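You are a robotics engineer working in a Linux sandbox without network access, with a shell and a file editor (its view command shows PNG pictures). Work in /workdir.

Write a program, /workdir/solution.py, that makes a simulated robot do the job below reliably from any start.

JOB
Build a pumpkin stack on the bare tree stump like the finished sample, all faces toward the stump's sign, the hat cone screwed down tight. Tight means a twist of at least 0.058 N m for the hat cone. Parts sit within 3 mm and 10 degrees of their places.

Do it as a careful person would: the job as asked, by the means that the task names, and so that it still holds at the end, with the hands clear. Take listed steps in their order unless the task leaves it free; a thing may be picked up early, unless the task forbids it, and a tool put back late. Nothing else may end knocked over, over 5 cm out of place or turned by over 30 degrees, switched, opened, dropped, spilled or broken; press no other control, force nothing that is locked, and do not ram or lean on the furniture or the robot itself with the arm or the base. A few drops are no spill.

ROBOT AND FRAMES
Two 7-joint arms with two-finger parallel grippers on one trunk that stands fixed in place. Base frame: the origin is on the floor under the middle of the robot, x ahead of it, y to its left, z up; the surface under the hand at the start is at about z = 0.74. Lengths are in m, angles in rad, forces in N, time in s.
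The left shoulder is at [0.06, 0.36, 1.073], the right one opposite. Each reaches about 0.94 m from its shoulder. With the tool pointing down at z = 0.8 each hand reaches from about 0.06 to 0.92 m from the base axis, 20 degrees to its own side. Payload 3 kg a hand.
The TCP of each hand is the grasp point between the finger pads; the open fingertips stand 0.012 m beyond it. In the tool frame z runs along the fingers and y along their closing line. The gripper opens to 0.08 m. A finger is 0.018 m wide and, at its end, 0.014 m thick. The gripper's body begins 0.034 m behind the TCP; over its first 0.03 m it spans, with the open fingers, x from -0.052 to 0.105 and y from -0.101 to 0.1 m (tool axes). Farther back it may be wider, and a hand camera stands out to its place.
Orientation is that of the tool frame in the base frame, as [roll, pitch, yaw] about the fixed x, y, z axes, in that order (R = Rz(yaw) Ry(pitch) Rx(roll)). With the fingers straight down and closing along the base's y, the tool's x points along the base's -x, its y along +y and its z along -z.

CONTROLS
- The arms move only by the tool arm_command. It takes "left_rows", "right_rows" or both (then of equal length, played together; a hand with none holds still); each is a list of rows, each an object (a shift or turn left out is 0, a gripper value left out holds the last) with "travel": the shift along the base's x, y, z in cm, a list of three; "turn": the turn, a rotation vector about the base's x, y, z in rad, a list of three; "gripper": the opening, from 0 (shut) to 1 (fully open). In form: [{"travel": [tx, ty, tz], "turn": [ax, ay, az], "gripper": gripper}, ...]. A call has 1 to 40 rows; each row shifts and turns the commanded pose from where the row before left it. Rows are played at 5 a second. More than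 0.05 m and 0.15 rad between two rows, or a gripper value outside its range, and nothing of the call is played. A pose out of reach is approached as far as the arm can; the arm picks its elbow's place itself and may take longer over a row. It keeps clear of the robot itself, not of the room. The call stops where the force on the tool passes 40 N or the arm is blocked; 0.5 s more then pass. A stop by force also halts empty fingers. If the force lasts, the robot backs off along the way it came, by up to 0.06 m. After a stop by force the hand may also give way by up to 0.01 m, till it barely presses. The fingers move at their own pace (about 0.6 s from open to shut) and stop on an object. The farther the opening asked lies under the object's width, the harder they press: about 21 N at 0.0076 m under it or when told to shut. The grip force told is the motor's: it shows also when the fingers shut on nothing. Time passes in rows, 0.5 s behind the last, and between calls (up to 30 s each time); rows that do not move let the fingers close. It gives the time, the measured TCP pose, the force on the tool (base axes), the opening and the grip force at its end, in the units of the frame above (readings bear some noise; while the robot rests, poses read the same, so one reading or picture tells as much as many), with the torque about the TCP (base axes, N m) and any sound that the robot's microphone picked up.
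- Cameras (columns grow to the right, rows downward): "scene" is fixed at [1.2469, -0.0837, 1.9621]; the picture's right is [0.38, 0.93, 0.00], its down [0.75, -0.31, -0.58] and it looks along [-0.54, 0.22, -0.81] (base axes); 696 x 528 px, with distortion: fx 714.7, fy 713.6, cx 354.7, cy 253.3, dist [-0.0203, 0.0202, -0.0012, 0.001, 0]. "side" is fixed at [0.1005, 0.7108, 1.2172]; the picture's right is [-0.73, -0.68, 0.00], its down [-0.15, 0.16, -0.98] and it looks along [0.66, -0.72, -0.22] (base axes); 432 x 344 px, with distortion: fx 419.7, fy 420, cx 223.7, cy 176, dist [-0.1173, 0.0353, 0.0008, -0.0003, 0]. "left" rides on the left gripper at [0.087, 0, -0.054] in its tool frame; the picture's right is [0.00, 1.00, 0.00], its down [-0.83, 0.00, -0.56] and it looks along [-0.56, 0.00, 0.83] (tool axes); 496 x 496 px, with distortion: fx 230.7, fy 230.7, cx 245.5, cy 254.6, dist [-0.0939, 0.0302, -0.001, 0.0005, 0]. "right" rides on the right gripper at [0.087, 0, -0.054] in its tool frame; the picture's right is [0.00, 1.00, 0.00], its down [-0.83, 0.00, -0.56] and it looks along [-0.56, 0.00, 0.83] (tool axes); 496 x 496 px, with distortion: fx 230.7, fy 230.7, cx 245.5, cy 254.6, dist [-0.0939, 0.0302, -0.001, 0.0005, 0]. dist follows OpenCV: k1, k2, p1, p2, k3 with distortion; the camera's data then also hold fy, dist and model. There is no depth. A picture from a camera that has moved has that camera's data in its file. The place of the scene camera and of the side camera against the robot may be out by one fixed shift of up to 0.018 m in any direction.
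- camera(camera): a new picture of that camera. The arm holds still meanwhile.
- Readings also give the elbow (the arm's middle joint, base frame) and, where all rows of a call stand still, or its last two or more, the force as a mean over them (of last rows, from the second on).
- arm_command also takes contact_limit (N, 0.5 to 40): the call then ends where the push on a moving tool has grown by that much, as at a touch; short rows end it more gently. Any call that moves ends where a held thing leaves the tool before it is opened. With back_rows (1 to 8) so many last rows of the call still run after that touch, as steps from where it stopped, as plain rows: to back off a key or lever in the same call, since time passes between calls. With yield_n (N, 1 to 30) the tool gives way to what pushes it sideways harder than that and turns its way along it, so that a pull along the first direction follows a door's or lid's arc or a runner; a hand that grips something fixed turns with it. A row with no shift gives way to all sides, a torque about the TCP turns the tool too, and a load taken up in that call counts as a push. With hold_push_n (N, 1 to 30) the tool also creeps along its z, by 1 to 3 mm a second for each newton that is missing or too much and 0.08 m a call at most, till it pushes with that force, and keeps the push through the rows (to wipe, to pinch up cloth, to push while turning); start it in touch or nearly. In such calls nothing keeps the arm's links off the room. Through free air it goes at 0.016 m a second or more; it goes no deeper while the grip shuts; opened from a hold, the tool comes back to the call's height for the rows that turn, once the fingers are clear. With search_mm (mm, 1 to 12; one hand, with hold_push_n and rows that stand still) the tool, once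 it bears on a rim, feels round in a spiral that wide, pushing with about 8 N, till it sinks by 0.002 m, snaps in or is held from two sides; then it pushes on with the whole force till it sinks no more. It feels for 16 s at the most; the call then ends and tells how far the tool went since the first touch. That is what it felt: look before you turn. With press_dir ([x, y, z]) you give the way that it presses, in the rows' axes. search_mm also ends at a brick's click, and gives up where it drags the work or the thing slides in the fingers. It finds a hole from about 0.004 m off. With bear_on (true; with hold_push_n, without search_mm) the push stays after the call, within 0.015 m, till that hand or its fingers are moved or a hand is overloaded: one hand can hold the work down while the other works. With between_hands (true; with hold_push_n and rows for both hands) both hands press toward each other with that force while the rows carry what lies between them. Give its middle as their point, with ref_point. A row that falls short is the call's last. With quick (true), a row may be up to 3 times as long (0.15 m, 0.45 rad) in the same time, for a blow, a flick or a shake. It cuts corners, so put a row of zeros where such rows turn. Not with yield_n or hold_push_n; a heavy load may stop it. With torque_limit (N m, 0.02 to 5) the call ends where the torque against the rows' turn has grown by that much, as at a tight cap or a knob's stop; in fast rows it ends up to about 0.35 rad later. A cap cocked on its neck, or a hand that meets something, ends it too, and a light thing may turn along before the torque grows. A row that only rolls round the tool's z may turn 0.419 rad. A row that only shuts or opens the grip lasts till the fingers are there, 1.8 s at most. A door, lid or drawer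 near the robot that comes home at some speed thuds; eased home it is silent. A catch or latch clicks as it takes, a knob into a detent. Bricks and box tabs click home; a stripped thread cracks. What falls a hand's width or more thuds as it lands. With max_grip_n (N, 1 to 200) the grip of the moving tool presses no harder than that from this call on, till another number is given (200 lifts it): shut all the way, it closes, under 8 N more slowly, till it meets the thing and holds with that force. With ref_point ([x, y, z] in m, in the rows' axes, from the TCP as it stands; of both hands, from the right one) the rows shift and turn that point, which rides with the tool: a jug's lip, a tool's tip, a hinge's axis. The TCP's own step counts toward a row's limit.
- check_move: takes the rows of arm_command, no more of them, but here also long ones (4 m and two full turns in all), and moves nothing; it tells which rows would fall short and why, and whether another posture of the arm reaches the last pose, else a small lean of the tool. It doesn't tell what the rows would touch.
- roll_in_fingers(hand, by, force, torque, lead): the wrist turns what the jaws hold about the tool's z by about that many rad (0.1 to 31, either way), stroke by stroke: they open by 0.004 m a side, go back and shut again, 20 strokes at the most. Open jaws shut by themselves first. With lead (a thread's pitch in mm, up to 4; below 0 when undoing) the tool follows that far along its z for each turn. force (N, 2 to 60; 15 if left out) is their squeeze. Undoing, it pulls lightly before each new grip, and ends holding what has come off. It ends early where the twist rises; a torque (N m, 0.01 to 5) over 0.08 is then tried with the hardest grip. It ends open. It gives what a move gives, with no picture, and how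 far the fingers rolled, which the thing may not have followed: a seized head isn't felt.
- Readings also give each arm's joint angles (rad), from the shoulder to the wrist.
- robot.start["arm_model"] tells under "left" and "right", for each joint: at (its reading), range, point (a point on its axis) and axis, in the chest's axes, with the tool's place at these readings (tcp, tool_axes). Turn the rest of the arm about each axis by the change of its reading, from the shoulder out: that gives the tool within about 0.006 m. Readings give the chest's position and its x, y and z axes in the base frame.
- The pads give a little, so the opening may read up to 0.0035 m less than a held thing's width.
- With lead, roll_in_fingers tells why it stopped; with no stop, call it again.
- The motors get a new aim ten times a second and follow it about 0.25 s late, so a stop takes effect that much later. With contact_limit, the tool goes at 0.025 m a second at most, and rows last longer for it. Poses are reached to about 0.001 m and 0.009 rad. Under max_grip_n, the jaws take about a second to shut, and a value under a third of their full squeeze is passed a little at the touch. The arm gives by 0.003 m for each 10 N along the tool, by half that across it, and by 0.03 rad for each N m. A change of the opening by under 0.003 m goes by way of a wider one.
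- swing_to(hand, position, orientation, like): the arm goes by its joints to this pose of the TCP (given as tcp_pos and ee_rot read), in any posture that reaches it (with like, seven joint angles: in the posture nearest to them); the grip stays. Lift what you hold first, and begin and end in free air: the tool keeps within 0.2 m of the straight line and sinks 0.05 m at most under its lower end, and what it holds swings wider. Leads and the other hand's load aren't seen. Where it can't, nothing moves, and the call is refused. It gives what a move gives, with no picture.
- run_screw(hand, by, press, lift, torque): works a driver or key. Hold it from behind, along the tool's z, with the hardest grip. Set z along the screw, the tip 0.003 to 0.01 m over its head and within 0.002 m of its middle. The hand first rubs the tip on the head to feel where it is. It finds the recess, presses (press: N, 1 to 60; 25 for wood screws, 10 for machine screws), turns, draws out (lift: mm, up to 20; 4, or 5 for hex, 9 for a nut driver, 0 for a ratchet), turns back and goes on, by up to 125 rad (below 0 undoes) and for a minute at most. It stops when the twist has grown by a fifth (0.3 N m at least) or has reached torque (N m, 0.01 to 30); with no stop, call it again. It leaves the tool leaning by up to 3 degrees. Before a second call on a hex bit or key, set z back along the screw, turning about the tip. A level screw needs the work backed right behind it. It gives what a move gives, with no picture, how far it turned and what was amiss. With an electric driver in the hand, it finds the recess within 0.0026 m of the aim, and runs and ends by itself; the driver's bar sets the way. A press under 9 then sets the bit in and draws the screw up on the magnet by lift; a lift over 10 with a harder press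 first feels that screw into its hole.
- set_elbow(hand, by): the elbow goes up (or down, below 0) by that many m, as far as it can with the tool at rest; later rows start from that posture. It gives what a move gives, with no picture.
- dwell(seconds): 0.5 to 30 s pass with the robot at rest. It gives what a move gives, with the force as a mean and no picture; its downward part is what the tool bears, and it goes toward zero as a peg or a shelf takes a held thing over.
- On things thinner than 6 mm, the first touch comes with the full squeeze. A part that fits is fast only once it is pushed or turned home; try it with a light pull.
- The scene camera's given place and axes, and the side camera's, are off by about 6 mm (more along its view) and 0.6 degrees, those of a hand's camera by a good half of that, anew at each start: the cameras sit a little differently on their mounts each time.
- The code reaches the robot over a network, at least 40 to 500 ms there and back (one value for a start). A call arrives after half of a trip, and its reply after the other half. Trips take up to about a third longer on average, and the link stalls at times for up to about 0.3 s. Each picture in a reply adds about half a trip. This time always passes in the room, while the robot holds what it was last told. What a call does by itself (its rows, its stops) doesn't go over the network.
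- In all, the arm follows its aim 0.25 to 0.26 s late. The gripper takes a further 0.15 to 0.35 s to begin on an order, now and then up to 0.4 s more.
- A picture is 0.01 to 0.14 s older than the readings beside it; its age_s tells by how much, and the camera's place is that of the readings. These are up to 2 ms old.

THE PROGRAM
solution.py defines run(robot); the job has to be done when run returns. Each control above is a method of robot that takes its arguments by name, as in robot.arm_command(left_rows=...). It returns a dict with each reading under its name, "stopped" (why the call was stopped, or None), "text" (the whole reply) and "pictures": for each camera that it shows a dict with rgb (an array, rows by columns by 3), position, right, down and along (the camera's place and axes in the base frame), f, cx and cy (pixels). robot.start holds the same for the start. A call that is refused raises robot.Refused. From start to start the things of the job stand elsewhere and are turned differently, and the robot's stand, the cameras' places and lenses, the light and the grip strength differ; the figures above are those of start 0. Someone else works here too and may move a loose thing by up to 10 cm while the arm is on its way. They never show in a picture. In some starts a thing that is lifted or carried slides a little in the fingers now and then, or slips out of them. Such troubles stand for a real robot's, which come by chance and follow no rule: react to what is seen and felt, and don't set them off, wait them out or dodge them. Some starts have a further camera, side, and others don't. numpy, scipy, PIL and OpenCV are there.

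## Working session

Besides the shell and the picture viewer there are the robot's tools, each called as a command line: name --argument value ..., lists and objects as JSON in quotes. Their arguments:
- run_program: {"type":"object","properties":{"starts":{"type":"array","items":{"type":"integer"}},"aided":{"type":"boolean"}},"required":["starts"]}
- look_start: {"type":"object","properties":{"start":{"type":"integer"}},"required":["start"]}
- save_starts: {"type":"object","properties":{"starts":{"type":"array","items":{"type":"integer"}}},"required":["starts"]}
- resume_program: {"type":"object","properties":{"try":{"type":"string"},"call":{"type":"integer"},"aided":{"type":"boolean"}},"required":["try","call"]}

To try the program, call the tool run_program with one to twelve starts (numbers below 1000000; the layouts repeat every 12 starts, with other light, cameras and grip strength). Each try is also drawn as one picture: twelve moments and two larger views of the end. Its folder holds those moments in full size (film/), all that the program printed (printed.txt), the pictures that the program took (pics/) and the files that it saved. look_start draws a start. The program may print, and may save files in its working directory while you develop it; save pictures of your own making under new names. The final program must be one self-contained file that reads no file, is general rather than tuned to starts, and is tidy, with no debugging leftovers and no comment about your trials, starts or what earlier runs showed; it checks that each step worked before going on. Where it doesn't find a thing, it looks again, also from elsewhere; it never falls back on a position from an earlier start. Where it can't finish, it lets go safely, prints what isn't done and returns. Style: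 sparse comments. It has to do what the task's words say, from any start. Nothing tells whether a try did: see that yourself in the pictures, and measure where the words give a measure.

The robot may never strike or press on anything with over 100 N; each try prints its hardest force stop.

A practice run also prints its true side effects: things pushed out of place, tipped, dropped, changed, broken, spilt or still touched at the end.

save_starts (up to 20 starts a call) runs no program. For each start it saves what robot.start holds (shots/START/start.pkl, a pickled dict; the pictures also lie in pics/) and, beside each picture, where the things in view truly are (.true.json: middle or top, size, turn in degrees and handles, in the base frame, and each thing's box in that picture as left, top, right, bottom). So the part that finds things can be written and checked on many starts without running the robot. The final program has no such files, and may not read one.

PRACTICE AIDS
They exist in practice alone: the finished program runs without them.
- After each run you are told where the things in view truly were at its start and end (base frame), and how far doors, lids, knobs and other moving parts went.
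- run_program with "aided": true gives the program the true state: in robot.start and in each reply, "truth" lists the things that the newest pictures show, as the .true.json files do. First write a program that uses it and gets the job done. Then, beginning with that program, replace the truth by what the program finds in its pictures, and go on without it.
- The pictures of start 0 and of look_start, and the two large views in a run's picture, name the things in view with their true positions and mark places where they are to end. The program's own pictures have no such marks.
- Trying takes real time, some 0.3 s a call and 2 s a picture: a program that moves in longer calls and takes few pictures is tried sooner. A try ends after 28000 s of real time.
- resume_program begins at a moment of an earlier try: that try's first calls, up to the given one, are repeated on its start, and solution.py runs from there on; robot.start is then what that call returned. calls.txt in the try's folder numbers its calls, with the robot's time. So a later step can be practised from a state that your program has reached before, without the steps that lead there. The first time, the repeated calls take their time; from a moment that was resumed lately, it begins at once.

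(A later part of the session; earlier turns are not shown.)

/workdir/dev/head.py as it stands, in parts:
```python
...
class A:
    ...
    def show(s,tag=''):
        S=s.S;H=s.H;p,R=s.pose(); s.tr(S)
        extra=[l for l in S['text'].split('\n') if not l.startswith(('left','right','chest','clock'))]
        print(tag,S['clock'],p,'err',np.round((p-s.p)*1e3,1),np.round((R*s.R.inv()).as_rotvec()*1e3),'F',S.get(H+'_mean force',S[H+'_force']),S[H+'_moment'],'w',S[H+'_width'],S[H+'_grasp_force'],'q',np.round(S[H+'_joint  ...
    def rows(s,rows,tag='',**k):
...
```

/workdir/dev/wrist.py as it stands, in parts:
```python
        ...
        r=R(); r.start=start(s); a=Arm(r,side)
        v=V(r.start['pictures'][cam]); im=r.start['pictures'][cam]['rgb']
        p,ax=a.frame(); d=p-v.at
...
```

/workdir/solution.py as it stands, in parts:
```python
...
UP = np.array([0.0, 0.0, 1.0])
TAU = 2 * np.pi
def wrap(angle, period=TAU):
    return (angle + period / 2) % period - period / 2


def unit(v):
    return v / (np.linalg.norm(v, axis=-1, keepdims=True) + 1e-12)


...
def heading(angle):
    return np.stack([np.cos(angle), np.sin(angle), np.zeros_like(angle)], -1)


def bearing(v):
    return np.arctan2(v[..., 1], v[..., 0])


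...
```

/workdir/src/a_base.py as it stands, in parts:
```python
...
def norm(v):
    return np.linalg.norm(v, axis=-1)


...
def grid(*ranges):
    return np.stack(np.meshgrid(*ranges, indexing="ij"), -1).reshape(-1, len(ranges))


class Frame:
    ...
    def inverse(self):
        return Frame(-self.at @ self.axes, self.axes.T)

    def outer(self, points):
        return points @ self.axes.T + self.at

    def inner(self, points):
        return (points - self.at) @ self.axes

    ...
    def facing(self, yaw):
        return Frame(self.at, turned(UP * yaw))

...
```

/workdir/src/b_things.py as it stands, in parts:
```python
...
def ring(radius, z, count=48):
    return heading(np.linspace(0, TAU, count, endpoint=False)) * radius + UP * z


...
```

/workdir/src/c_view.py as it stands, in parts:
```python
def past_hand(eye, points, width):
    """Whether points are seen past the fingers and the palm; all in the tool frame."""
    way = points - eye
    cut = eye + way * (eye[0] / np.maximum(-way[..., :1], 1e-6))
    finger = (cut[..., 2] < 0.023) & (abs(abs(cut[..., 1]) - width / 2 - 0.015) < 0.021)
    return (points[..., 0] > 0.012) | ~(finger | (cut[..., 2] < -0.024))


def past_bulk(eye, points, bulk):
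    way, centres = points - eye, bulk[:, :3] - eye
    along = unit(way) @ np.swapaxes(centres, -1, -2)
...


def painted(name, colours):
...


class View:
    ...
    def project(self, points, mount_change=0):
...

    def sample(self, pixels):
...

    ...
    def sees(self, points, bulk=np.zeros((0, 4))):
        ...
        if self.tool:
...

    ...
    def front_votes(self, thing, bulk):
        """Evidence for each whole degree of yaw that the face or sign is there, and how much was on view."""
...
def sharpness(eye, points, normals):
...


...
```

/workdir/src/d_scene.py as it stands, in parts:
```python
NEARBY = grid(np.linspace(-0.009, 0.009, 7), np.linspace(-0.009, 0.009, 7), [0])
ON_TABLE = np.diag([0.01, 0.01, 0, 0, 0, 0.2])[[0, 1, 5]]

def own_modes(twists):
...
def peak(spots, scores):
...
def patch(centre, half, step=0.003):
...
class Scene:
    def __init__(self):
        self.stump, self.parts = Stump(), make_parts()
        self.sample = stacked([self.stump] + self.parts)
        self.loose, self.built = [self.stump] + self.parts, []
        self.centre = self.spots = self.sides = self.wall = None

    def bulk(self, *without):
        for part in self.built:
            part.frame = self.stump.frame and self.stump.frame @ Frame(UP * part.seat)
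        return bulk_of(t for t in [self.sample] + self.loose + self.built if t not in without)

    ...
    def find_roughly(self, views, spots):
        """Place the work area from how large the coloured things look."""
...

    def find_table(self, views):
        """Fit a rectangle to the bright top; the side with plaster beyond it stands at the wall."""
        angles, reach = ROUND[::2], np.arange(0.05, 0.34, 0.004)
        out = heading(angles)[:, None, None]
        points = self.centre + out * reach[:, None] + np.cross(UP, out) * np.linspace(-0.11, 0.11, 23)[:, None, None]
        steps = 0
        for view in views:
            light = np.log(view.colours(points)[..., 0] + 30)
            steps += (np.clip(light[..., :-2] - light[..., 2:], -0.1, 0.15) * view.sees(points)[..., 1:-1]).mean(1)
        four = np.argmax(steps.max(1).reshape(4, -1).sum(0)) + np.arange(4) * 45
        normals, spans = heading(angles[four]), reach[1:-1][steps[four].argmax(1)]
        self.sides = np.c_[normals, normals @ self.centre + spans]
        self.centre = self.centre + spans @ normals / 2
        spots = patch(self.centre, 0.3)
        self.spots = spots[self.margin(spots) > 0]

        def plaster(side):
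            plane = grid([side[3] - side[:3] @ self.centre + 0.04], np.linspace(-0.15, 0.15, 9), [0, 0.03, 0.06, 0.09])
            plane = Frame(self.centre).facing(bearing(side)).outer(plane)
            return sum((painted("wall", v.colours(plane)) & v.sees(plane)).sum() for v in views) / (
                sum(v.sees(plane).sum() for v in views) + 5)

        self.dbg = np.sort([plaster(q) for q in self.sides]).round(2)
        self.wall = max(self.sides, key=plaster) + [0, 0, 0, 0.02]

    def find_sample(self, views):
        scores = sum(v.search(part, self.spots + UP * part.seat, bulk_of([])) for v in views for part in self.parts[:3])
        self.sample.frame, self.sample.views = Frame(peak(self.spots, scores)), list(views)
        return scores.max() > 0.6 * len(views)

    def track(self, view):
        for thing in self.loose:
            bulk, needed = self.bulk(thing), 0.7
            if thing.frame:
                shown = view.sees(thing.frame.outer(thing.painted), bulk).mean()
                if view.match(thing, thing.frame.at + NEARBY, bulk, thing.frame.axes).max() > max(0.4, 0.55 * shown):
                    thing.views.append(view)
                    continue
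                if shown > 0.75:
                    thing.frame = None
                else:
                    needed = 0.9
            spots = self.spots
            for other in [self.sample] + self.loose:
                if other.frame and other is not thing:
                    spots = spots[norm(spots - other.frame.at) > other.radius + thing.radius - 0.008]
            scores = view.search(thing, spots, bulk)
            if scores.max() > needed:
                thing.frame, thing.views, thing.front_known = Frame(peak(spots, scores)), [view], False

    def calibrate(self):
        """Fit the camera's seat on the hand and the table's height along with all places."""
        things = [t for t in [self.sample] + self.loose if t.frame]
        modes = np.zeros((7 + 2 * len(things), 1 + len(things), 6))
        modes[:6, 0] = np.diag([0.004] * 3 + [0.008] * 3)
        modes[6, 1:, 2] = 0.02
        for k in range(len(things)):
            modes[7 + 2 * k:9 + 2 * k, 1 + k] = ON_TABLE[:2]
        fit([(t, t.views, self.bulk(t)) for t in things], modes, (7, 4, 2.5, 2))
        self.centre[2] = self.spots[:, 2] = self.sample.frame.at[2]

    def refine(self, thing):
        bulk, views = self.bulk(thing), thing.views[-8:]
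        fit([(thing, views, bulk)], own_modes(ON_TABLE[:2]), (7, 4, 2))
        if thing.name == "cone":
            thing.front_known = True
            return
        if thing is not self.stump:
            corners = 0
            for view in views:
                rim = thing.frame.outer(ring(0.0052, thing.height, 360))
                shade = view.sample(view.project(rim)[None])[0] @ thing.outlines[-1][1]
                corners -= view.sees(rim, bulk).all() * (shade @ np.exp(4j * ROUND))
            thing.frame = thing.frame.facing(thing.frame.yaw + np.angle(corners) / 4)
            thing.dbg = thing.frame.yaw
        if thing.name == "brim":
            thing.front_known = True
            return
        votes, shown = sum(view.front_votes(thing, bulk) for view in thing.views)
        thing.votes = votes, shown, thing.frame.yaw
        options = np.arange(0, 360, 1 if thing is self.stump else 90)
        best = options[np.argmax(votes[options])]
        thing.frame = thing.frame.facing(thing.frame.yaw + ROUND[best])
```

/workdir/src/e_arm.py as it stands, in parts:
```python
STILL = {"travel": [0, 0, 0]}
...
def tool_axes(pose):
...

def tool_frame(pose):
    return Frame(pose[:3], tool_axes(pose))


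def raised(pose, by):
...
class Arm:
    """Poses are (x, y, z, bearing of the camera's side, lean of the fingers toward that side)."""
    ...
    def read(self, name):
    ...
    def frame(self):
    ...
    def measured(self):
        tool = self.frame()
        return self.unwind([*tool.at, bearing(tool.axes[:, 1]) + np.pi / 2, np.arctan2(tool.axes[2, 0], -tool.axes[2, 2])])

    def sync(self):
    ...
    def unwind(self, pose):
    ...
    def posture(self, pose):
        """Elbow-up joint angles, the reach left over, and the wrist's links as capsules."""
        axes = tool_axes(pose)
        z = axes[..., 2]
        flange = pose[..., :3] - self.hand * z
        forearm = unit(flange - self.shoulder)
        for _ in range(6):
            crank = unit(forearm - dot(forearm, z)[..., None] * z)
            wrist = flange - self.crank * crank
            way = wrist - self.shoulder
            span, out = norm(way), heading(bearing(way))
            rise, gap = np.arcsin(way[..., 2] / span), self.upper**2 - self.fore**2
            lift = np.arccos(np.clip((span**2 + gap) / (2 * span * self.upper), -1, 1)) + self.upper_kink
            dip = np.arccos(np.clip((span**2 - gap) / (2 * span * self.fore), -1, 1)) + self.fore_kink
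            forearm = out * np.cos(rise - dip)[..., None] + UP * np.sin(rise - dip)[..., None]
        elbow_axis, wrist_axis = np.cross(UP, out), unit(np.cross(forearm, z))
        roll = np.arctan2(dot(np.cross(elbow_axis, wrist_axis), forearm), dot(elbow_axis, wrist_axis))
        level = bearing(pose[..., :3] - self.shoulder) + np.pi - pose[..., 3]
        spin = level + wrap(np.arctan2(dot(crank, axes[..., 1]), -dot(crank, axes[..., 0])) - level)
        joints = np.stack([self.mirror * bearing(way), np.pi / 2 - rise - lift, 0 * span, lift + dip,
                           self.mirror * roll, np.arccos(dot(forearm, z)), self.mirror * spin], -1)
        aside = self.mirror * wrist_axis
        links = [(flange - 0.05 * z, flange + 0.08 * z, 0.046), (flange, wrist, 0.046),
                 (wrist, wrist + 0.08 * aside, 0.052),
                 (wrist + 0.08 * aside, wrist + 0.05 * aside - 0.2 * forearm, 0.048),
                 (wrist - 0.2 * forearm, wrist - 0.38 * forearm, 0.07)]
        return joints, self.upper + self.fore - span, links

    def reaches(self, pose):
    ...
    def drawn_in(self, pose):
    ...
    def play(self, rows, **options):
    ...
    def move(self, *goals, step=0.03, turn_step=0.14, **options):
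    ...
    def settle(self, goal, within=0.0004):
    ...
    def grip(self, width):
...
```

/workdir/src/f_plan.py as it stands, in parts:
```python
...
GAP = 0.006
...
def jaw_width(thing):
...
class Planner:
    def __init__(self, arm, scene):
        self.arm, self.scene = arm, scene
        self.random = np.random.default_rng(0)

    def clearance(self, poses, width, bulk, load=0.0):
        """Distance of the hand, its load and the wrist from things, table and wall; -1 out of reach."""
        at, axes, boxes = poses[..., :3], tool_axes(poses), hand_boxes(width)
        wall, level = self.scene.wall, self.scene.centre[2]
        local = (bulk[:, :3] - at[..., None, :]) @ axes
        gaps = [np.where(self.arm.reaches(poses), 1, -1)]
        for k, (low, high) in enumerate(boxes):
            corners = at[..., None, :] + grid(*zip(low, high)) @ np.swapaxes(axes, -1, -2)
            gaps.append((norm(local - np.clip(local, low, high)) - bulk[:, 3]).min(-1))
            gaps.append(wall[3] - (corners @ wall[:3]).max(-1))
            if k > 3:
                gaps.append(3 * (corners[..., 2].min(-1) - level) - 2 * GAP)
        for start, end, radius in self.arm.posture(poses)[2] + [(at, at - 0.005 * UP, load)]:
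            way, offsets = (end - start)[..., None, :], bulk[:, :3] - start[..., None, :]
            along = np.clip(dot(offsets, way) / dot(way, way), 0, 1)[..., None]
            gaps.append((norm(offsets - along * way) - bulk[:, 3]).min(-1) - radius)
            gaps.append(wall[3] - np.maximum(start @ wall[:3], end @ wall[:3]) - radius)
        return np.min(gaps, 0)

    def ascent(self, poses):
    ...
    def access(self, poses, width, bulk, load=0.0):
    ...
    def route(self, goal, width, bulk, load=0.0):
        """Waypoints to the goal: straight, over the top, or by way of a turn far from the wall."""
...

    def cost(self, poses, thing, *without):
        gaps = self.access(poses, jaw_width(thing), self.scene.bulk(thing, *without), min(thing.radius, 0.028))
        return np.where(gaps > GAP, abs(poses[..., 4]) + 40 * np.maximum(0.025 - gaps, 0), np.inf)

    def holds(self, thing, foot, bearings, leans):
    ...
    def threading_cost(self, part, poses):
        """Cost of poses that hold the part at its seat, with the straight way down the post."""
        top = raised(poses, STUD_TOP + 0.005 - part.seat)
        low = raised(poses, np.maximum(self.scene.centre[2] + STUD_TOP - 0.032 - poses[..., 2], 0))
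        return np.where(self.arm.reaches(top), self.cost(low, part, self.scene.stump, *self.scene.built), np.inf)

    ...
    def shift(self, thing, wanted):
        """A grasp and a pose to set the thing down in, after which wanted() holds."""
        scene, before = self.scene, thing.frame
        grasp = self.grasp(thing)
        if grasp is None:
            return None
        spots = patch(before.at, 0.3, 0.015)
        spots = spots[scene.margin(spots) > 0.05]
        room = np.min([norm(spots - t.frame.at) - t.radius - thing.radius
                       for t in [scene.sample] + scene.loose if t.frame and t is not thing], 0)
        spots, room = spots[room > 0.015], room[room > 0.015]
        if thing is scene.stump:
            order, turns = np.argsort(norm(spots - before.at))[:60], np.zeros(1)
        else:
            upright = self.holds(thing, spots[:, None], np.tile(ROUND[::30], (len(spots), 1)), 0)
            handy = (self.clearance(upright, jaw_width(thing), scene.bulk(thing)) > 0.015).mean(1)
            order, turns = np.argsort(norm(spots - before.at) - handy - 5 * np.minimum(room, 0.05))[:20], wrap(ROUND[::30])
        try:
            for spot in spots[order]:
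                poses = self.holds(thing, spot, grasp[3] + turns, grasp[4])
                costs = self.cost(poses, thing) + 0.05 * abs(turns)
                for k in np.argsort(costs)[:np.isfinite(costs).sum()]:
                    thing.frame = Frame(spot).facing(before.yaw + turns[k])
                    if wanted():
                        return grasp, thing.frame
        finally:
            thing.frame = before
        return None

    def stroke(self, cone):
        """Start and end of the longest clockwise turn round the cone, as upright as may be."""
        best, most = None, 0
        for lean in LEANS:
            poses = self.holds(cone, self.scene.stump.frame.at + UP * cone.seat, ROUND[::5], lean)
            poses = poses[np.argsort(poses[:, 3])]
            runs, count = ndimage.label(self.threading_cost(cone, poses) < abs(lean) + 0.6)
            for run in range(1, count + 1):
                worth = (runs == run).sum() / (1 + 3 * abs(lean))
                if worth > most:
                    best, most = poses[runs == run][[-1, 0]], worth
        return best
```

```bash
cd /workdir/src && python - <<'E'
s=open('d_scene.py').read()
s=s.replace("def find_table(self, views):","def find_table(self, views, shoulders):")
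s=s.replace("        self.dbg = np.sort([plaster(q) for q in self.sides]).round(2)\n","")
s=s.replace("self.wall = max(self.sides, key=plaster)","far = [side for side in self.sides if (shoulders @ side[:3] < side[3]).all()]\n        self.wall = max(far, key=plaster)")
s=s.replace("self.loose, self.built = [self.stump] + self.parts, []","self.loose, self.held, self.built = [self.stump] + self.parts, [], []")
s=s.replace("self.loose + self.built if t not in","self.loose + self.held + self.built if t not in")
s=s.replace("    def track(self, view):\n","    def track(self, view):\n        self.sample.views.append(view)\n").replace("self.sample.frame, self.sample.views = Frame(peak(self.spots, scores)), list(views)","self.sample.frame = Frame(peak(self.spots, scores))")
s=s[:s.index("    def refine")]+'''    def refine(self, thing):
        bulk = self.bulk(thing)
        fit([(thing, thing.views[-1:], bulk)], own_modes(ALONG_TABLE), (8, 4, 2))
        latest = thing.frame
        fit([(thing, thing.views[-6:], bulk)], own_modes(ALONG_TABLE), (4, 2))
        if norm(latest.at - thing.frame.at) > 0.0025:
            thing.frame, thing.views = latest, thing.views[-1:]
        if thing is self.stump:
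            self.read_sign(bulk)
        elif thing.name == "cone":
            thing.front_known = True
        elif self.read_hole(thing, bulk):
            thing.front_known = thing.name == "brim" or self.read_face(thing, bulk) or thing.front_known

    def read_sign(self, bulk):
        stump = self.stump
        votes, shown = sum(view.front_votes(stump, bulk) for view in stump.views)
        best = np.argmax(votes)
        near = votes[(best + np.arange(-10, 11)) % 360]
        if votes[best] > max(0.1, 0.55 * shown[best]) and near[10] - max(near[0], near[-1]) > 0.02:
            between = 0.5 * (near[9] - near[11]) / (near[9] - 2 * near[10] + near[11] - 1e-9)
            stump.frame, stump.front_known = stump.frame.facing(stump.frame.yaw + np.radians(best + between)), True

    def read_hole(self, part, bulk):
        corners, rim = 0, part.frame.outer(ring(0.0052, part.height, 360))
        for view in part.views:
            shade = view.sample(view.project(rim)[None])[0] @ part.outlines[-1][1]
            corners -= view.sees(rim, bulk).all() * (shade * np.exp(4j * ROUND)).mean()
        if abs(corners) > 2:
            part.frame = part.frame.facing(part.frame.yaw + np.angle(corners) / 4)
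        return abs(corners) > 2

    def read_face(self, pumpkin, bulk):
        votes, shown = sum(view.front_votes(pumpkin, bulk) for view in pumpkin.views)[:, ::90]
        second, best = np.argsort(votes)[-2:]
        seen = votes[best] > max(0.05, 0.25 * shown[best], votes[second] + 0.05)
        only_side_left = votes[second] < -0.12 and votes[best] > -0.01
        if seen or only_side_left:
            pumpkin.frame = pumpkin.frame.facing(pumpkin.frame.yaw + best * TAU / 4)
        return seen or only_side_left


'''
s=s.replace("ON_TABLE = np.diag([0.01, 0.01, 0, 0, 0, 0.2])[[0, 1, 5]]","ALONG_TABLE = 0.01 * np.eye(6)[:2]").replace("ON_TABLE[:2]","ALONG_TABLE")
open('d_scene.py','w').write(s)

s=open('e_arm.py').read()
s=s.replace('''def tool_frame(pose):
    return Frame(pose[:3], tool_axes(pose))
''','''def pose_of(tool):
    return np.r_[tool.at, bearing(tool.axes[:, 1]) + np.pi / 2, np.arctan2(tool.axes[2, 0], -tool.axes[2, 2])]
''').replace('''        tool = self.frame()
        return self.unwind([*tool.at, bearing(tool.axes[:, 1]) + np.pi / 2, np.arctan2(tool.axes[2, 0], -tool.axes[2, 2])])
''','''        return self.unwind(pose_of(self.frame()))
''').replace("(flange, wrist, 0.046)","(flange, wrist, 0.052)").replace("aside, 0.052)","aside, 0.058)").replace("forearm, 0.048)","forearm, 0.054)").replace("0.08 * z, 0.046","0.08 * z, 0.048")
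open('e_arm.py','w').write(s)

s=open('f_plan.py').read()
s=s.replace("self.arm, self.scene = arm, scene","self.arm, self.scene, self.gap = arm, scene, GAP")
s=s.replace('''    def cost(self, poses, thing, *without):
        gaps = self.access(poses, jaw_width(thing), self.scene.bulk(thing, *without), min(thing.radius, 0.028))
        return np.where(gaps > GAP,''','''    def cost(self, poses, thing, *without):
        gaps = self.access(poses, jaw_width(thing), self.obstacles(thing, *without), min(thing.radius, 0.028))
        return np.where(gaps > self.gap,''')
s=s.replace("self.scene.stump, *self.scene.built)","self.scene.stump)")
s=s.replace('''    def clearance(self''','''    def obstacles(self, *without):
        scene = self.scene
        return scene.bulk(*without, *scene.held, *(scene.built if scene.stump in without else []))

    def clearance(self''')
s=s.replace("return grasp, thing.frame","return thing, grasp, thing.frame").replace('"""A grasp and a pose to set the thing down in, after which wanted() holds."""','"""The thing, a grasp on it and a new place for it, after which wanted() holds."""')
s=s.replace('''        try:
            for spot''','''        self.gap = 2 * GAP
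        try:
            for spot''').replace("            thing.frame = before\n","            thing.frame, self.gap = before, GAP\n")
s=s.replace('''    def stroke(self''','''    def make_way(self, part):
        def graspable():
            return self.grasp(part) is not None

        def threadable():
            return self.grasp(part, True) is not None

        if graspable():
            return self.shift(part, threadable) or self.shift(self.scene.stump, threadable)
        for other in sorted(set(self.scene.loose) - {part}, key=lambda t: t.seat):
            place, other.frame = other.frame, None
            in_the_way = graspable()
            other.frame = place
            plan = in_the_way and self.shift(other, graspable)
            if plan:
                return plan
        return None

    def viewpoint(self, eye, thing, points, normals, weights, width, load):
        """A pose from which the hand's camera, at eye in the tool frame, sees the points well."""
        count, middle = 1500, points.mean(0)
        draw = self.random.uniform([0, 0.5, 0.13, -0.6, -0.45], [TAU, 1.3, 0.33, 0.6, 0.6], (count, 5))
        around, rise, distance, skew, lean = draw.T
        eyes = middle + (heading(around) * np.cos(rise)[:, None] + UP * np.sin(rise)[:, None]) * distance[:, None]
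        poses = np.c_[eyes, around + skew, lean]
        axes = tool_axes(poses)
        poses[:, :3] -= axes @ eye.at
        poses = self.arm.unwind(poses)
        local = (np.r_[points, thing.frame.outer(thing.painted[::7])] - poses[:, None, :3]) @ axes
        ahead = eye.inner(local)
        shown = past_hand(eye.at, local, width) & past_bulk(eye.at, local, np.array([[0, 0, 0, 1.2 * load]]))
        shown &= abs(ahead[..., :2]).max(-1) < 0.85 * ahead[..., 2]
        bulk = self.obstacles()
        worth = sharpness(eyes[:, None], points, normals).clip(0, 0.5) * weights * shown.mean(1)[:, None] ** 4
        good = np.flatnonzero((worth.sum(1) > 0) & self.arm.reaches(poses))
        good = good[self.access(poses[good], width, bulk, load) > 0.02]
        others = self.scene.bulk(thing, *self.scene.held)
        scores = [worth[k] @ past_bulk(eyes[k], points, others) / (1 + 0.05 * abs(poses[k, 3] - self.arm.pose[3])
                                                                 + 0.2 * abs(lean[k]) - 0.5 * (poses[k, 2] - middle[2])) for k in good]
        return poses[good[np.argmax(scores)]] if len(good) else None

    def stroke(self''')
open('f_plan.py','w').write(s)
E
cat > g_job.py <<'E'
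DOWN = [0, 0, -1]


class Setback(Exception):
    """A step did not work out; it may be tried again after a fresh look."""


class Job:
    def __init__(self, robot):
        self.robot, self.scene, self.mount = robot, Scene(), np.zeros(6)
        self.arms = [Arm(robot, "left"), Arm(robot, "right")]
        self.arm = self.plan = self.hold = self.view = None
        self.tight = False

    @property
    def load(self):
        return min(sum(thing.radius for thing in self.scene.held), 0.028)

    def picture(self, camera):
        return self.robot.camera(camera=camera)["pictures"][camera]

    def snap(self):
        self.view = View(self.picture(self.arm.side), self.mount, self.arm.frame(), self.arm.read("width"))
        return self.view

    def look(self):
        view = self.snap()
        for thing in self.scene.held:
            thing.frame = view.tool @ self.hold
        self.scene.track(view)

    def go(self, pose, *without):
        path = self.plan.route(pose, self.arm.read("width"), self.plan.obstacles(*without), self.load)
        if not self.arm.move(*path, step=0.04):
            raise Setback(f"a move was cut short ({self.arm.state['stopped']})")

    def overview(self, turn):
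        centre = self.scene.centre
        outward = bearing(centre - self.arm.shoulder)
        at = centre + 0.33 * UP - 0.04 * heading(outward)
        return self.arm.drawn_in(self.arm.unwind([*at, outward + np.pi + self.arm.mirror * turn, 0.25]))

    def survey(self):
        scene = self.scene
        room = grid(np.arange(0.2, 1.1, 0.005), np.arange(-0.8, 0.8, 0.005), [self.arms[0].shoulder[2] - 0.22])
        if not scene.find_roughly([View(self.robot.start["pictures"]["scene"])], room):
            for arm in self.arms:
                park(arm)
            if not scene.find_roughly([View(self.picture(camera)) for camera in self.robot.start["pictures"]], room):
                raise Setback("the parts are nowhere to be seen")
        self.arm, idle = sorted(self.arms, key=lambda arm: norm(arm.shoulder - scene.centre))
        self.plan = Planner(self.arm, scene)
        park(idle)
        self.arm.move(self.arm.drawn_in(raised(self.arm.pose, max(scene.centre[2] + 0.3 - self.arm.pose[2], 0))))
        views, shoulders = [], np.array([arm.shoulder for arm in self.arms])
        for turn in (0, -1.3, 1.3, 0.6, -0.6, 2.2):
            self.arm.move(*self.arm.drawn_in(np.linspace(self.arm.pose, self.overview(turn), 6)[1:]))
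            views.append(self.snap())
            if scene.find_roughly(views[-2:], patch(scene.centre, 0.33)):
                scene.find_table(views, shoulders)
                if len(views) > 2 and scene.find_sample(views):
                    break
        else:
            raise Setback("the sample is nowhere to be seen")
        for view in views:
            scene.track(view)
        scene.calibrate()
        scene.find_table(views, shoulders)

    def find(self, thing):
        turns = iter((0, 1.3, -1.3, 2.6, 0.6))
        while not (thing.frame and thing.views):
            turn = next(turns, None)
            if turn is None:
                raise Setback(f"the {thing.name} is nowhere to be seen")
            self.go(self.overview(turn))
            self.look()
        self.scene.refine(thing)

    def look_at(self, thing, bearings, weights):
        out = heading(thing.frame.yaw + np.asarray(bearings))
        points = thing.frame.at + 0.95 * thing.radius * out + 0.6 * thing.height * UP
        pose = self.plan.viewpoint(self.view.tool.inverse() @ self.view.eye, thing, points, unit(out + 0.15 * UP),
                                   weights, self.arm.read("width"), self.load)
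        self.go(self.overview(0) if pose is None else pose)
        self.look()

    def study(self, thing, looks):
        """Find the thing and look at the sides not yet seen until its front is known."""
        self.find(thing)
        for _ in range(looks):
            if thing.front_known:
                break
            sides = ROUND[::30]
            out = heading(thing.frame.yaw + sides)
            points = thing.middle() + thing.radius * out
            seen = sum(sharpness(v.eye.at, points, out) * v.sees(points, self.scene.bulk(thing)) for v in thing.views)
            self.look_at(thing, sides, np.exp(-8 * seen))
            self.find(thing)
        return thing.front_known

    def pick(self, thing, grasp):
        arm, scene, planned = self.arm, self.scene, thing.frame
        if abs(arm.read("width") - jaw_width(thing)) > 0.004:
            arm.grip(jaw_width(thing))
        self.go(arm.drawn_in(raised(grasp, 0.05)))
        self.look()
        if not thing.frame or self.view not in thing.views or norm(thing.frame.at - planned.at) > 0.01:
            raise Setback(f"the {thing.name} is not where it was")
        if not scene.built:
            scene.calibrate()
        scene.refine(thing)
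        grasp = grasp + np.r_[thing.frame.at - planned.at, 0, 0]
        if self.plan.clearance(grasp, jaw_width(thing), self.plan.obstacles(thing)) < 0.002:
            raise Setback(f"the way to the {thing.name} is no longer free")
        if not (arm.move(raised(grasp, 0.03), grasp, step=0.005, contact_limit=4) and arm.settle(grasp, 0.0007)):
            raise Setback(f"the hand met something at the {thing.name}")
        width = arm.grip(0)
        thing.views = []
        if abs(width - thing.grip_width) > 0.004:
            raise Setback(f"the fingers missed the {thing.name}")
        self.hold = arm.frame().inverse() @ thing.frame
        self.hold.at[1] -= self.hold.outer(UP * thing.grip_height)[1]
        scene.loose.remove(thing)
        scene.held.append(thing)
        self.look()

    def holding_at(self, frame):
        return self.arm.unwind(pose_of(frame @ self.hold.inverse()))

    def let_go(self, into):
        thing = self.scene.held.pop()
        thing.frame = self.arm.frame() @ self.hold
        into.append(thing)
        self.arm.grip(jaw_width(thing))
        self.arm.move(*self.plan.ascent(self.arm.pose), step=0.02)

    def set_down(self, place):
        low = self.holding_at(place)
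        if self.scene.stump in self.scene.held:
            self.arm.move(raised(self.arm.pose, 0.003), raised(low, 0.003), step=0.005, contact_limit=8)
        else:
            self.go(self.arm.drawn_in(raised(low, 0.02)))
        self.arm.move(raised(low, -0.001), step=0.003, contact_limit=3)
        self.let_go(self.scene.loose)
        self.scene.loose[-1].frame = place

    def line_up(self, part):
        """Bring the part over the post; return the pose that would hold it at its seat."""
        scene, stump = self.scene, self.scene.stump
        arrived = None
        for _ in range(5):
            if not self.study(stump, 5):
                raise Setback("the stump's sign is nowhere to be seen")
            poses = np.array([self.holding_at(stump.frame @ Frame(UP * part.seat).facing(twin)) for twin in part.twins])
            costs = self.plan.threading_cost(part, poses) + 0.1 * abs(poses[:, 3] - self.arm.pose[3])
            if arrived is not None and (abs(poses - arrived) < [0.004] * 3 + [0.15] * 2).all(1).any():
                return poses[np.argmin(norm(poses - arrived))]
            if not np.isfinite(costs).any():
                break
            arrived = poses[np.argmin(costs)]
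            self.go(self.arm.drawn_in(raised(arrived, STUD_TOP + 0.025 - part.seat)))
            self.look()
        raise Setback(f"the {part.name} cannot be brought over the post")

    def thread(self, part):
        arm = self.arm
        seated = self.line_up(part)
        over = raised(seated, STUD_TOP + 0.004 - part.seat)
        low = raised(seated, max(self.scene.centre[2] + STUD_TOP - 0.031 - seated[2], 0))
        entered = seated[2] + (POST_TOP - 0.005 - part.seat if part.name != "cone" else 0.0065)
        arm.move(over, step=0.005, contact_limit=3)
        arm.settle(over)
        self.scene.stump.views = []
        for twist in (0, 0.05, -0.1, 0.15, -0.2):
            if twist:
                arm.move(arm.pose + [0, 0, 0.002, twist, 0], step=0.002, contact_limit=5)
            if arm.move(raised(arm.pose, low[2] - arm.pose[2]), step=0.003, contact_limit=3) or arm.pose[2] < entered:
                break
            arm.play([STILL] * 3, hold_push_n=4, search_mm=3, press_dir=DOWN)
            if arm.pose[2] < entered:
                arm.move(raised(arm.pose, low[2] - arm.pose[2]), step=0.003, contact_limit=5)
                break
        else:
            raise Setback(f"the {part.name} does not go onto the post")
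        self.let_go(self.scene.built)

    def inspect(self, part):
        scene, stump = self.scene, self.scene.stump
        self.look_at(stump, [-0.65, 0, 0.65], np.ones(3))
        self.find(stump)

    def screw(self, cone):
        arm, stump = self.arm, self.scene.stump
        start, end = self.plan.stroke(cone)
        self.go(arm.drawn_in(raised(start, 0.05)))
        self.look()
        self.find(stump)
        start, end = self.plan.stroke(cone)
        pace = 0.14 if start[4] else 0.3
        arm.move(raised(start, 0.02), start, step=0.005, contact_limit=4)
        for _ in range(int(40 / (start[3] - end[3])) + 1):
            arm.settle(start)
            arm.grip(0)
            arm.move(arm.pose + [0, 0, 0, end[3] - start[3], 0], turn_step=0.14, hold_push_n=12, press_dir=DOWN, torque_limit=0.12)
            if arm.state["stopped"]:
                self.tight = True
                break
            arm.grip(jaw_width(cone))
            arm.move(np.r_[start[:3], arm.pose[3], start[4]], start)
        self.snap()
        arm.grip(jaw_width(cone))
        arm.move(*self.plan.ascent(arm.pose), step=0.02)
        stump.views = []
        self.inspect(cone)

    def recover(self):
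        arm, scene = self.arm, self.scene
        if scene.held and arm.read("width") < scene.held[0].grip_width - 0.005:
            thing = scene.held.pop()
            thing.frame, thing.front_known = None, False
            scene.loose.append(thing)
        if not scene.held and arm.read("grasp_force") > 5:
            arm.grip(arm.read("width") + 0.024)
        arm.move(*self.plan.ascent(arm.pose), step=0.02)

    def place(self, part):
        for _ in range(6):
            try:
                if part not in self.scene.held:
                    if not self.study(self.scene.stump, 6):
                        raise Setback("the stump's sign is nowhere to be seen")
                    grasp = self.plan.grasp(part, True) if self.study(part, 4) and self.scene.stump.front_known else None
                    if not (self.scene.stump.frame and self.scene.stump.front_known):
                        continue
                    if grasp is None:
                        shift = self.plan.make_way(part)
                        if not shift:
                            raise Setback(f"the {part.name} cannot be reached")
                        self.pick(*shift[:2])
                        self.set_down(shift[2])
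                        continue
                    self.pick(part, grasp)
                self.thread(part)
                self.inspect(part)
                return
            except Setback as setback:
                print(setback)
                self.recover()
        raise Setback("too many setbacks")

    def build(self):
        self.survey()
        for part in self.scene.parts:
            self.place(part)
        self.screw(self.scene.parts[-1])


def park(arm):
    arm.move(arm.unwind([*(arm.shoulder + [0.3, 0.1 * arm.shoulder[1], 0.18]), np.pi, 0]))


def run(robot):
    job = Job(robot)
    try:
        job.build()
    except Setback as setback:
        print("Not done:", setback)
E
cat > z_debug.py <<'E'


import pickle, traceback
_run = run
_N = {'bare tree stump':'stump','large pumpkin head':'orange','middle pumpkin head':'green','small pumpkin head':'purple','hat brim':'brim','hat cone':'cone','finished sample stack':'sample'}
class _Spy:
    def __init__(s, r): s.r=r; s.log=[]; s.T={}; s.t=0; s.f=open('notes.txt','w'); s.n=0; s.job=None
    def note(s,*a): print(f'[{s.n} {s.t:.0f}s]',*a,file=s.f,flush=True)
    def __getattr__(s, k):
        v=getattr(s.r,k)
        if k in('start','Refused'): return v
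        def call(**kw):
            s.n+=1
            r=v(**kw); j=s.job; s.t=r.get('clock',s.t)
            s.T.update({_N[x['name']]:x for x in r.get('truth',[]) if x['name'] in _N})
            e=dict(n=s.n,k=k,kw=kw,r=r)
            if k=='camera' and j and j.arm:
                e.update(state=j.arm.state,mount=j.mount.copy(),held=[t.name for t in j.scene.held],built=[t.name for t in j.scene.built],hold=j.hold and (j.hold.at.copy(),j.hold.axes),level=j.scene.centre[2],frames={t.name:t.frame and (t.frame.at,t.frame.axes) for t in [j.scene.stump,j.scene.sample]+j.scene.parts})
            s.log.append(e)
            if k!='camera' and (r['stopped'] or 'hold_push_n' in kw or 'reach' in r['text'] or 'sound' in r):
                side=j.arm.side if j.arm else 'left'
                s.note('  call',k,{a:b for a,b in kw.items() if 'rows' not in a and a!='press_dir'},'z',r[side+'_tcp_pos'][2],'F',r[side+'_force'],'M',r[side+'_moment'],'|',r['stopped'],'|',r['text'].split('clock')[0][:300].replace('\n',' '),r.get('sound',''))
            return r
        return call
def _err(spy,t):
    x=spy.T.get(t.name)
    if not t.frame: return f'{t.name} none'
    if not x: return f'{t.name} {t.frame.at.round(4)} {np.degrees(t.frame.yaw):.1f} {t.front_known} v{len(t.views)}'
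    c=t.frame.outer(UP*(.079 if t.name=='stump' else t.height/2))
    return f"{t.name} err {((c-x['centre'])*1e3).round(1)} yaw {np.degrees(wrap(t.frame.yaw-np.radians(x['yaw']-90),TAU/len(t.twins))):.1f} tilt {np.degrees(np.arccos(min(1,t.frame.axes[2,2]))):.0f}/{x['tilt']} {t.front_known} v{len(t.views)}"
def run(robot):
    np.set_printoptions(suppress=True,precision=4,linewidth=200,legacy='1.25')
    spy=_Spy(robot)
    def wrapm(c,name,after=None,before=True):
        f=getattr(c,name,None)
        if f is None: return
        def g(self,*a,**k):
            if c is Job: spy.job=self
            if before: spy.note(name,*[getattr(x,'name',x.at if isinstance(x,Frame) else x) for x in a])
            o=f(self,*a,**k)
            if after: after(self,o,*a)
            return o
        setattr(c,name,g)
    for n in ('survey','pick','set_down','thread','inspect','screw','recover','place','stand_up','tighten'): wrapm(Job,n)
    wrapm(Job,'let_go',lambda j,o,*a:spy.note('let_go'),False)
    wrapm(Job,'look',lambda j,o:spy.note('  look',j.arm.pose.round(2),*[_err(spy,t)+f' w {j.arm.read("width")} hold {j.hold.at}' for t in j.scene.held]),False)
    wrapm(Scene,'refine',lambda s,o,t:spy.note('    ',_err(spy,t)),False)
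    wrapm(Scene,'calibrate',lambda s,o:spy.note('    cal',(spy.job.mount*1e3).round(1),s.centre),False)
    wrapm(Setback,'__init__',lambda s,o,*a:spy.note('SETBACK',*a),False)
    globals()['note']=spy.note
    try: _run(spy)
    except BaseException: spy.note(traceback.format_exc()); print(traceback.format_exc()[-500:])
    print('t',round(spy.t),'calls',spy.n)
    pickle.dump(spy.log,open('log.pkl','wb'))
E
cat > /workdir/mk.sh <<'E'
cd /workdir; cat src/[a-y]_*.py > solution.py; [ "$1" = final ] || cat src/z_debug.py >> solution.py; python -m py_compile solution.py; wc -l solution.py
E
bash /workdir/mk.sh; grep -n "search\|sank\|since" /workdir/runs/003_start3/printed.txt | head -5 | cut -c1-400; python -c "import numpy; print(numpy.__version__)"
```

```text
1122 solution.py
29:search 33.7 [ 0.5656 -0.3634  1.0038] err [  1.2  -1.1 -43.1] [16. -8.  2.] F [0.59, -0.82, 0.62] [-0.03, -0.06, -0.04] w 0.0544 33.5 q [-0.1, -0.04, 0.08, 2.31, 0.03, 0.87, -1.08] ['the right tool went since the first touch: [0.001, -0.0016, -0.0429]', 'stopped in row 3 (right hand): it sank and bears again, or is held from two sides; the commanded pose is now the measured one']
124:search 141.1 [ 0.5654 -0.3628  1.0302] err [  1.1  -0.5 -11.2] [  5.   1. -18.] F [0.32, -1.06, 3.56] [0.06, -0.01, 0.01] w 0.0283 33.8 q [-0.07, -0.08, 0.06, 2.27, 0.0, 0.95, -1.53] ['the right tool went since the first touch: [0.0009, -0.0006, -0.0001]']
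2.3.5
```

run_program --starts '[0,3,8]' --aided true

```text
start 0: the program ran to its end; ended at 600 s after 219 calls; force stops 0; side effects: none; picture: runs/007_start0/film.png
truly, at the start (base frame, m): bare tree stump middle [0.744, 0.213, 0.959], turned -123.0 degrees; large pumpkin head middle [0.902, 0.217, 0.9], turned -137.0 degrees; middle pumpkin head middle [0.673, 0.132, 0.897], turned 96.0 degrees; small pumpkin head middle [0.65, 0.343, 0.894], turned -156.0 degrees; hat brim middle [0.589, 0.278, 0.887], turned -142.0 degrees; hat cone middle [0.822, 0.123, 0.905], turned 122.0 degrees; notebook middle [0.449, 0.59, 0.886], turned 135.0 degrees; folded green t-shirt middle [0.863, -0.258, 0.77], turned -134.0 degrees
truly, at the end (base frame, m): bare tree stump middle [0.772, 0.262, 0.959], turned -98.0 degrees; large pumpkin head middle [0.772, 0.263, 0.93], turned -95.0 degrees; middle pumpkin head middle [0.772, 0.262, 0.967], turned -99.0 degrees; small pumpkin head middle [0.772, 0.263, 0.998], turned -98.0 degrees; hat brim middle [0.772, 0.263, 1.02], turned -98.0 degrees; hat cone middle [0.772, 0.262, 1.056], turned 123.0 degrees; finished sample stack middle [0.799, 0.41, 0.979], turned -45.0 degrees; top white drawer tower drawer middle [0.761, 0.266, 0.729], slid to 0.0 (shut 0.0, open 0.304); notebook middle [0.449, 0.59, 0.886], turned 135.0 degrees
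truly, parts that move: top white drawer tower drawer slides from 0 (shut) to 304 (open) mm: 0 at the start, 0 to 0 on the way, 0 at the end; second white drawer tower drawer slides from 0 (shut) to 304 (open) mm: 0 at the start, 0 to 0 on the way, 0 at the end; top drawer slides from 0 (shut) to 304 (open) mm: 0 at the start, 0 to 0 on the way, 0 at the end
t 600 calls 219

start 3: the program ran to its end; ended at 486 s after 188 calls; force stops 0; side effects: none; picture: runs/007_start3/film.png
truly, at the start (base frame, m): bare tree stump middle [0.565, -0.363, 0.959], turned -82.0 degrees; large pumpkin head middle [0.572, -0.22, 0.9], turned -88.0 degrees; middle pumpkin head middle [0.652, -0.257, 0.897], turned 139.0 degrees; small pumpkin head middle [0.466, -0.392, 0.894], turned -125.0 degrees; hat brim middle [0.556, -0.477, 0.887], turned -175.0 degrees; hat cone middle [0.7, -0.415, 0.905], turned -19.0 degrees; notebook middle [0.635, 0.1, 0.886], turned 90.0 degrees; finished sample stack middle [0.755, -0.275, 0.979], turned -90.0 degrees
truly, at the end (base frame, m): bare tree stump middle [0.564, -0.368, 0.959], turned -67.0 degrees; large pumpkin head middle [0.564, -0.367, 0.93], turned -66.0 degrees; middle pumpkin head middle [0.564, -0.368, 0.967], turned -67.0 degrees; small pumpkin head middle [0.564, -0.368, 0.998], turned -67.0 degrees; hat brim middle [0.564, -0.368, 1.02], turned -157.0 degrees; hat cone middle [0.564, -0.368, 1.056], turned -23.0 degrees; top white drawer tower drawer middle [0.627, -0.35, 0.729], slid to 0.0 (shut 0.0, open 0.304); finished sample stack middle [0.755, -0.275, 0.979], turned -90.0 degrees
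truly, parts that move: top white drawer tower drawer slides from 0 (shut) to 304 (open) mm: 0 at the start, 0 to 0 on the way, 0 at the end; top drawer slides from 0 (shut) to 304 (open) mm: 0 at the start, 0 to 0 on the way, 0 at the end; second white drawer tower drawer slides from 0 (shut) to 304 (open) mm: 0 at the start, 0 to 0 on the way, 0 at the end
t 486 calls 188

start 8: the program ran to its end; ended at 160 s after 74 calls; force stops 0; side effects: none; picture: runs/007_start8/film.png
truly, at the start (base frame, m): bare tree stump middle [0.851, 0.274, 0.959], turned -22.0 degrees; large pumpkin head middle [0.649, 0.371, 0.9], turned -42.0 degrees; middle pumpkin head middle [0.648, 0.269, 0.897], turned -53.0 degrees; small pumpkin head middle [0.595, 0.317, 0.894], turned -29.0 degrees; hat brim middle [0.789, 0.173, 0.887], turned -136.0 degrees; hat cone middle [0.716, 0.394, 0.905], turned 126.0 degrees; notebook middle [0.484, 0.626, 0.886], turned 135.0 degrees; finished sample stack middle [0.834, 0.445, 0.979], turned -45.0 degrees; top drawer middle [0.479, 0.62, 0.729], slid to 0.0 (shut 0.0, open 0.304)
truly, at the end (base frame, m): bare tree stump middle [0.851, 0.274, 0.959], turned -22.0 degrees; large pumpkin head middle [0.649, 0.371, 0.9], turned -42.0 degrees; middle pumpkin head middle [0.648, 0.269, 0.897], turned -53.0 degrees; small pumpkin head middle [0.595, 0.317, 0.894], turned -29.0 degrees; hat brim middle [0.789, 0.173, 0.887], turned -136.0 degrees; hat cone middle [0.716, 0.394, 0.905], turned 126.0 degrees; finished sample stack middle [0.834, 0.445, 0.979], turned -45.0 degrees
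truly, parts that move: top drawer slides from 0 (shut) to 304 (open) mm: 0 at the start, 0 to 0 on the way, 0 at the end
the orange is nowhere to be seen
the orange is nowhere to be seen
the orange is nowhere to be seen
the orange is nowhere to be seen
the orange is nowhere to be seen
the orange is nowhere to be seen
Not done: too many setbacks
t 160 calls 74
```

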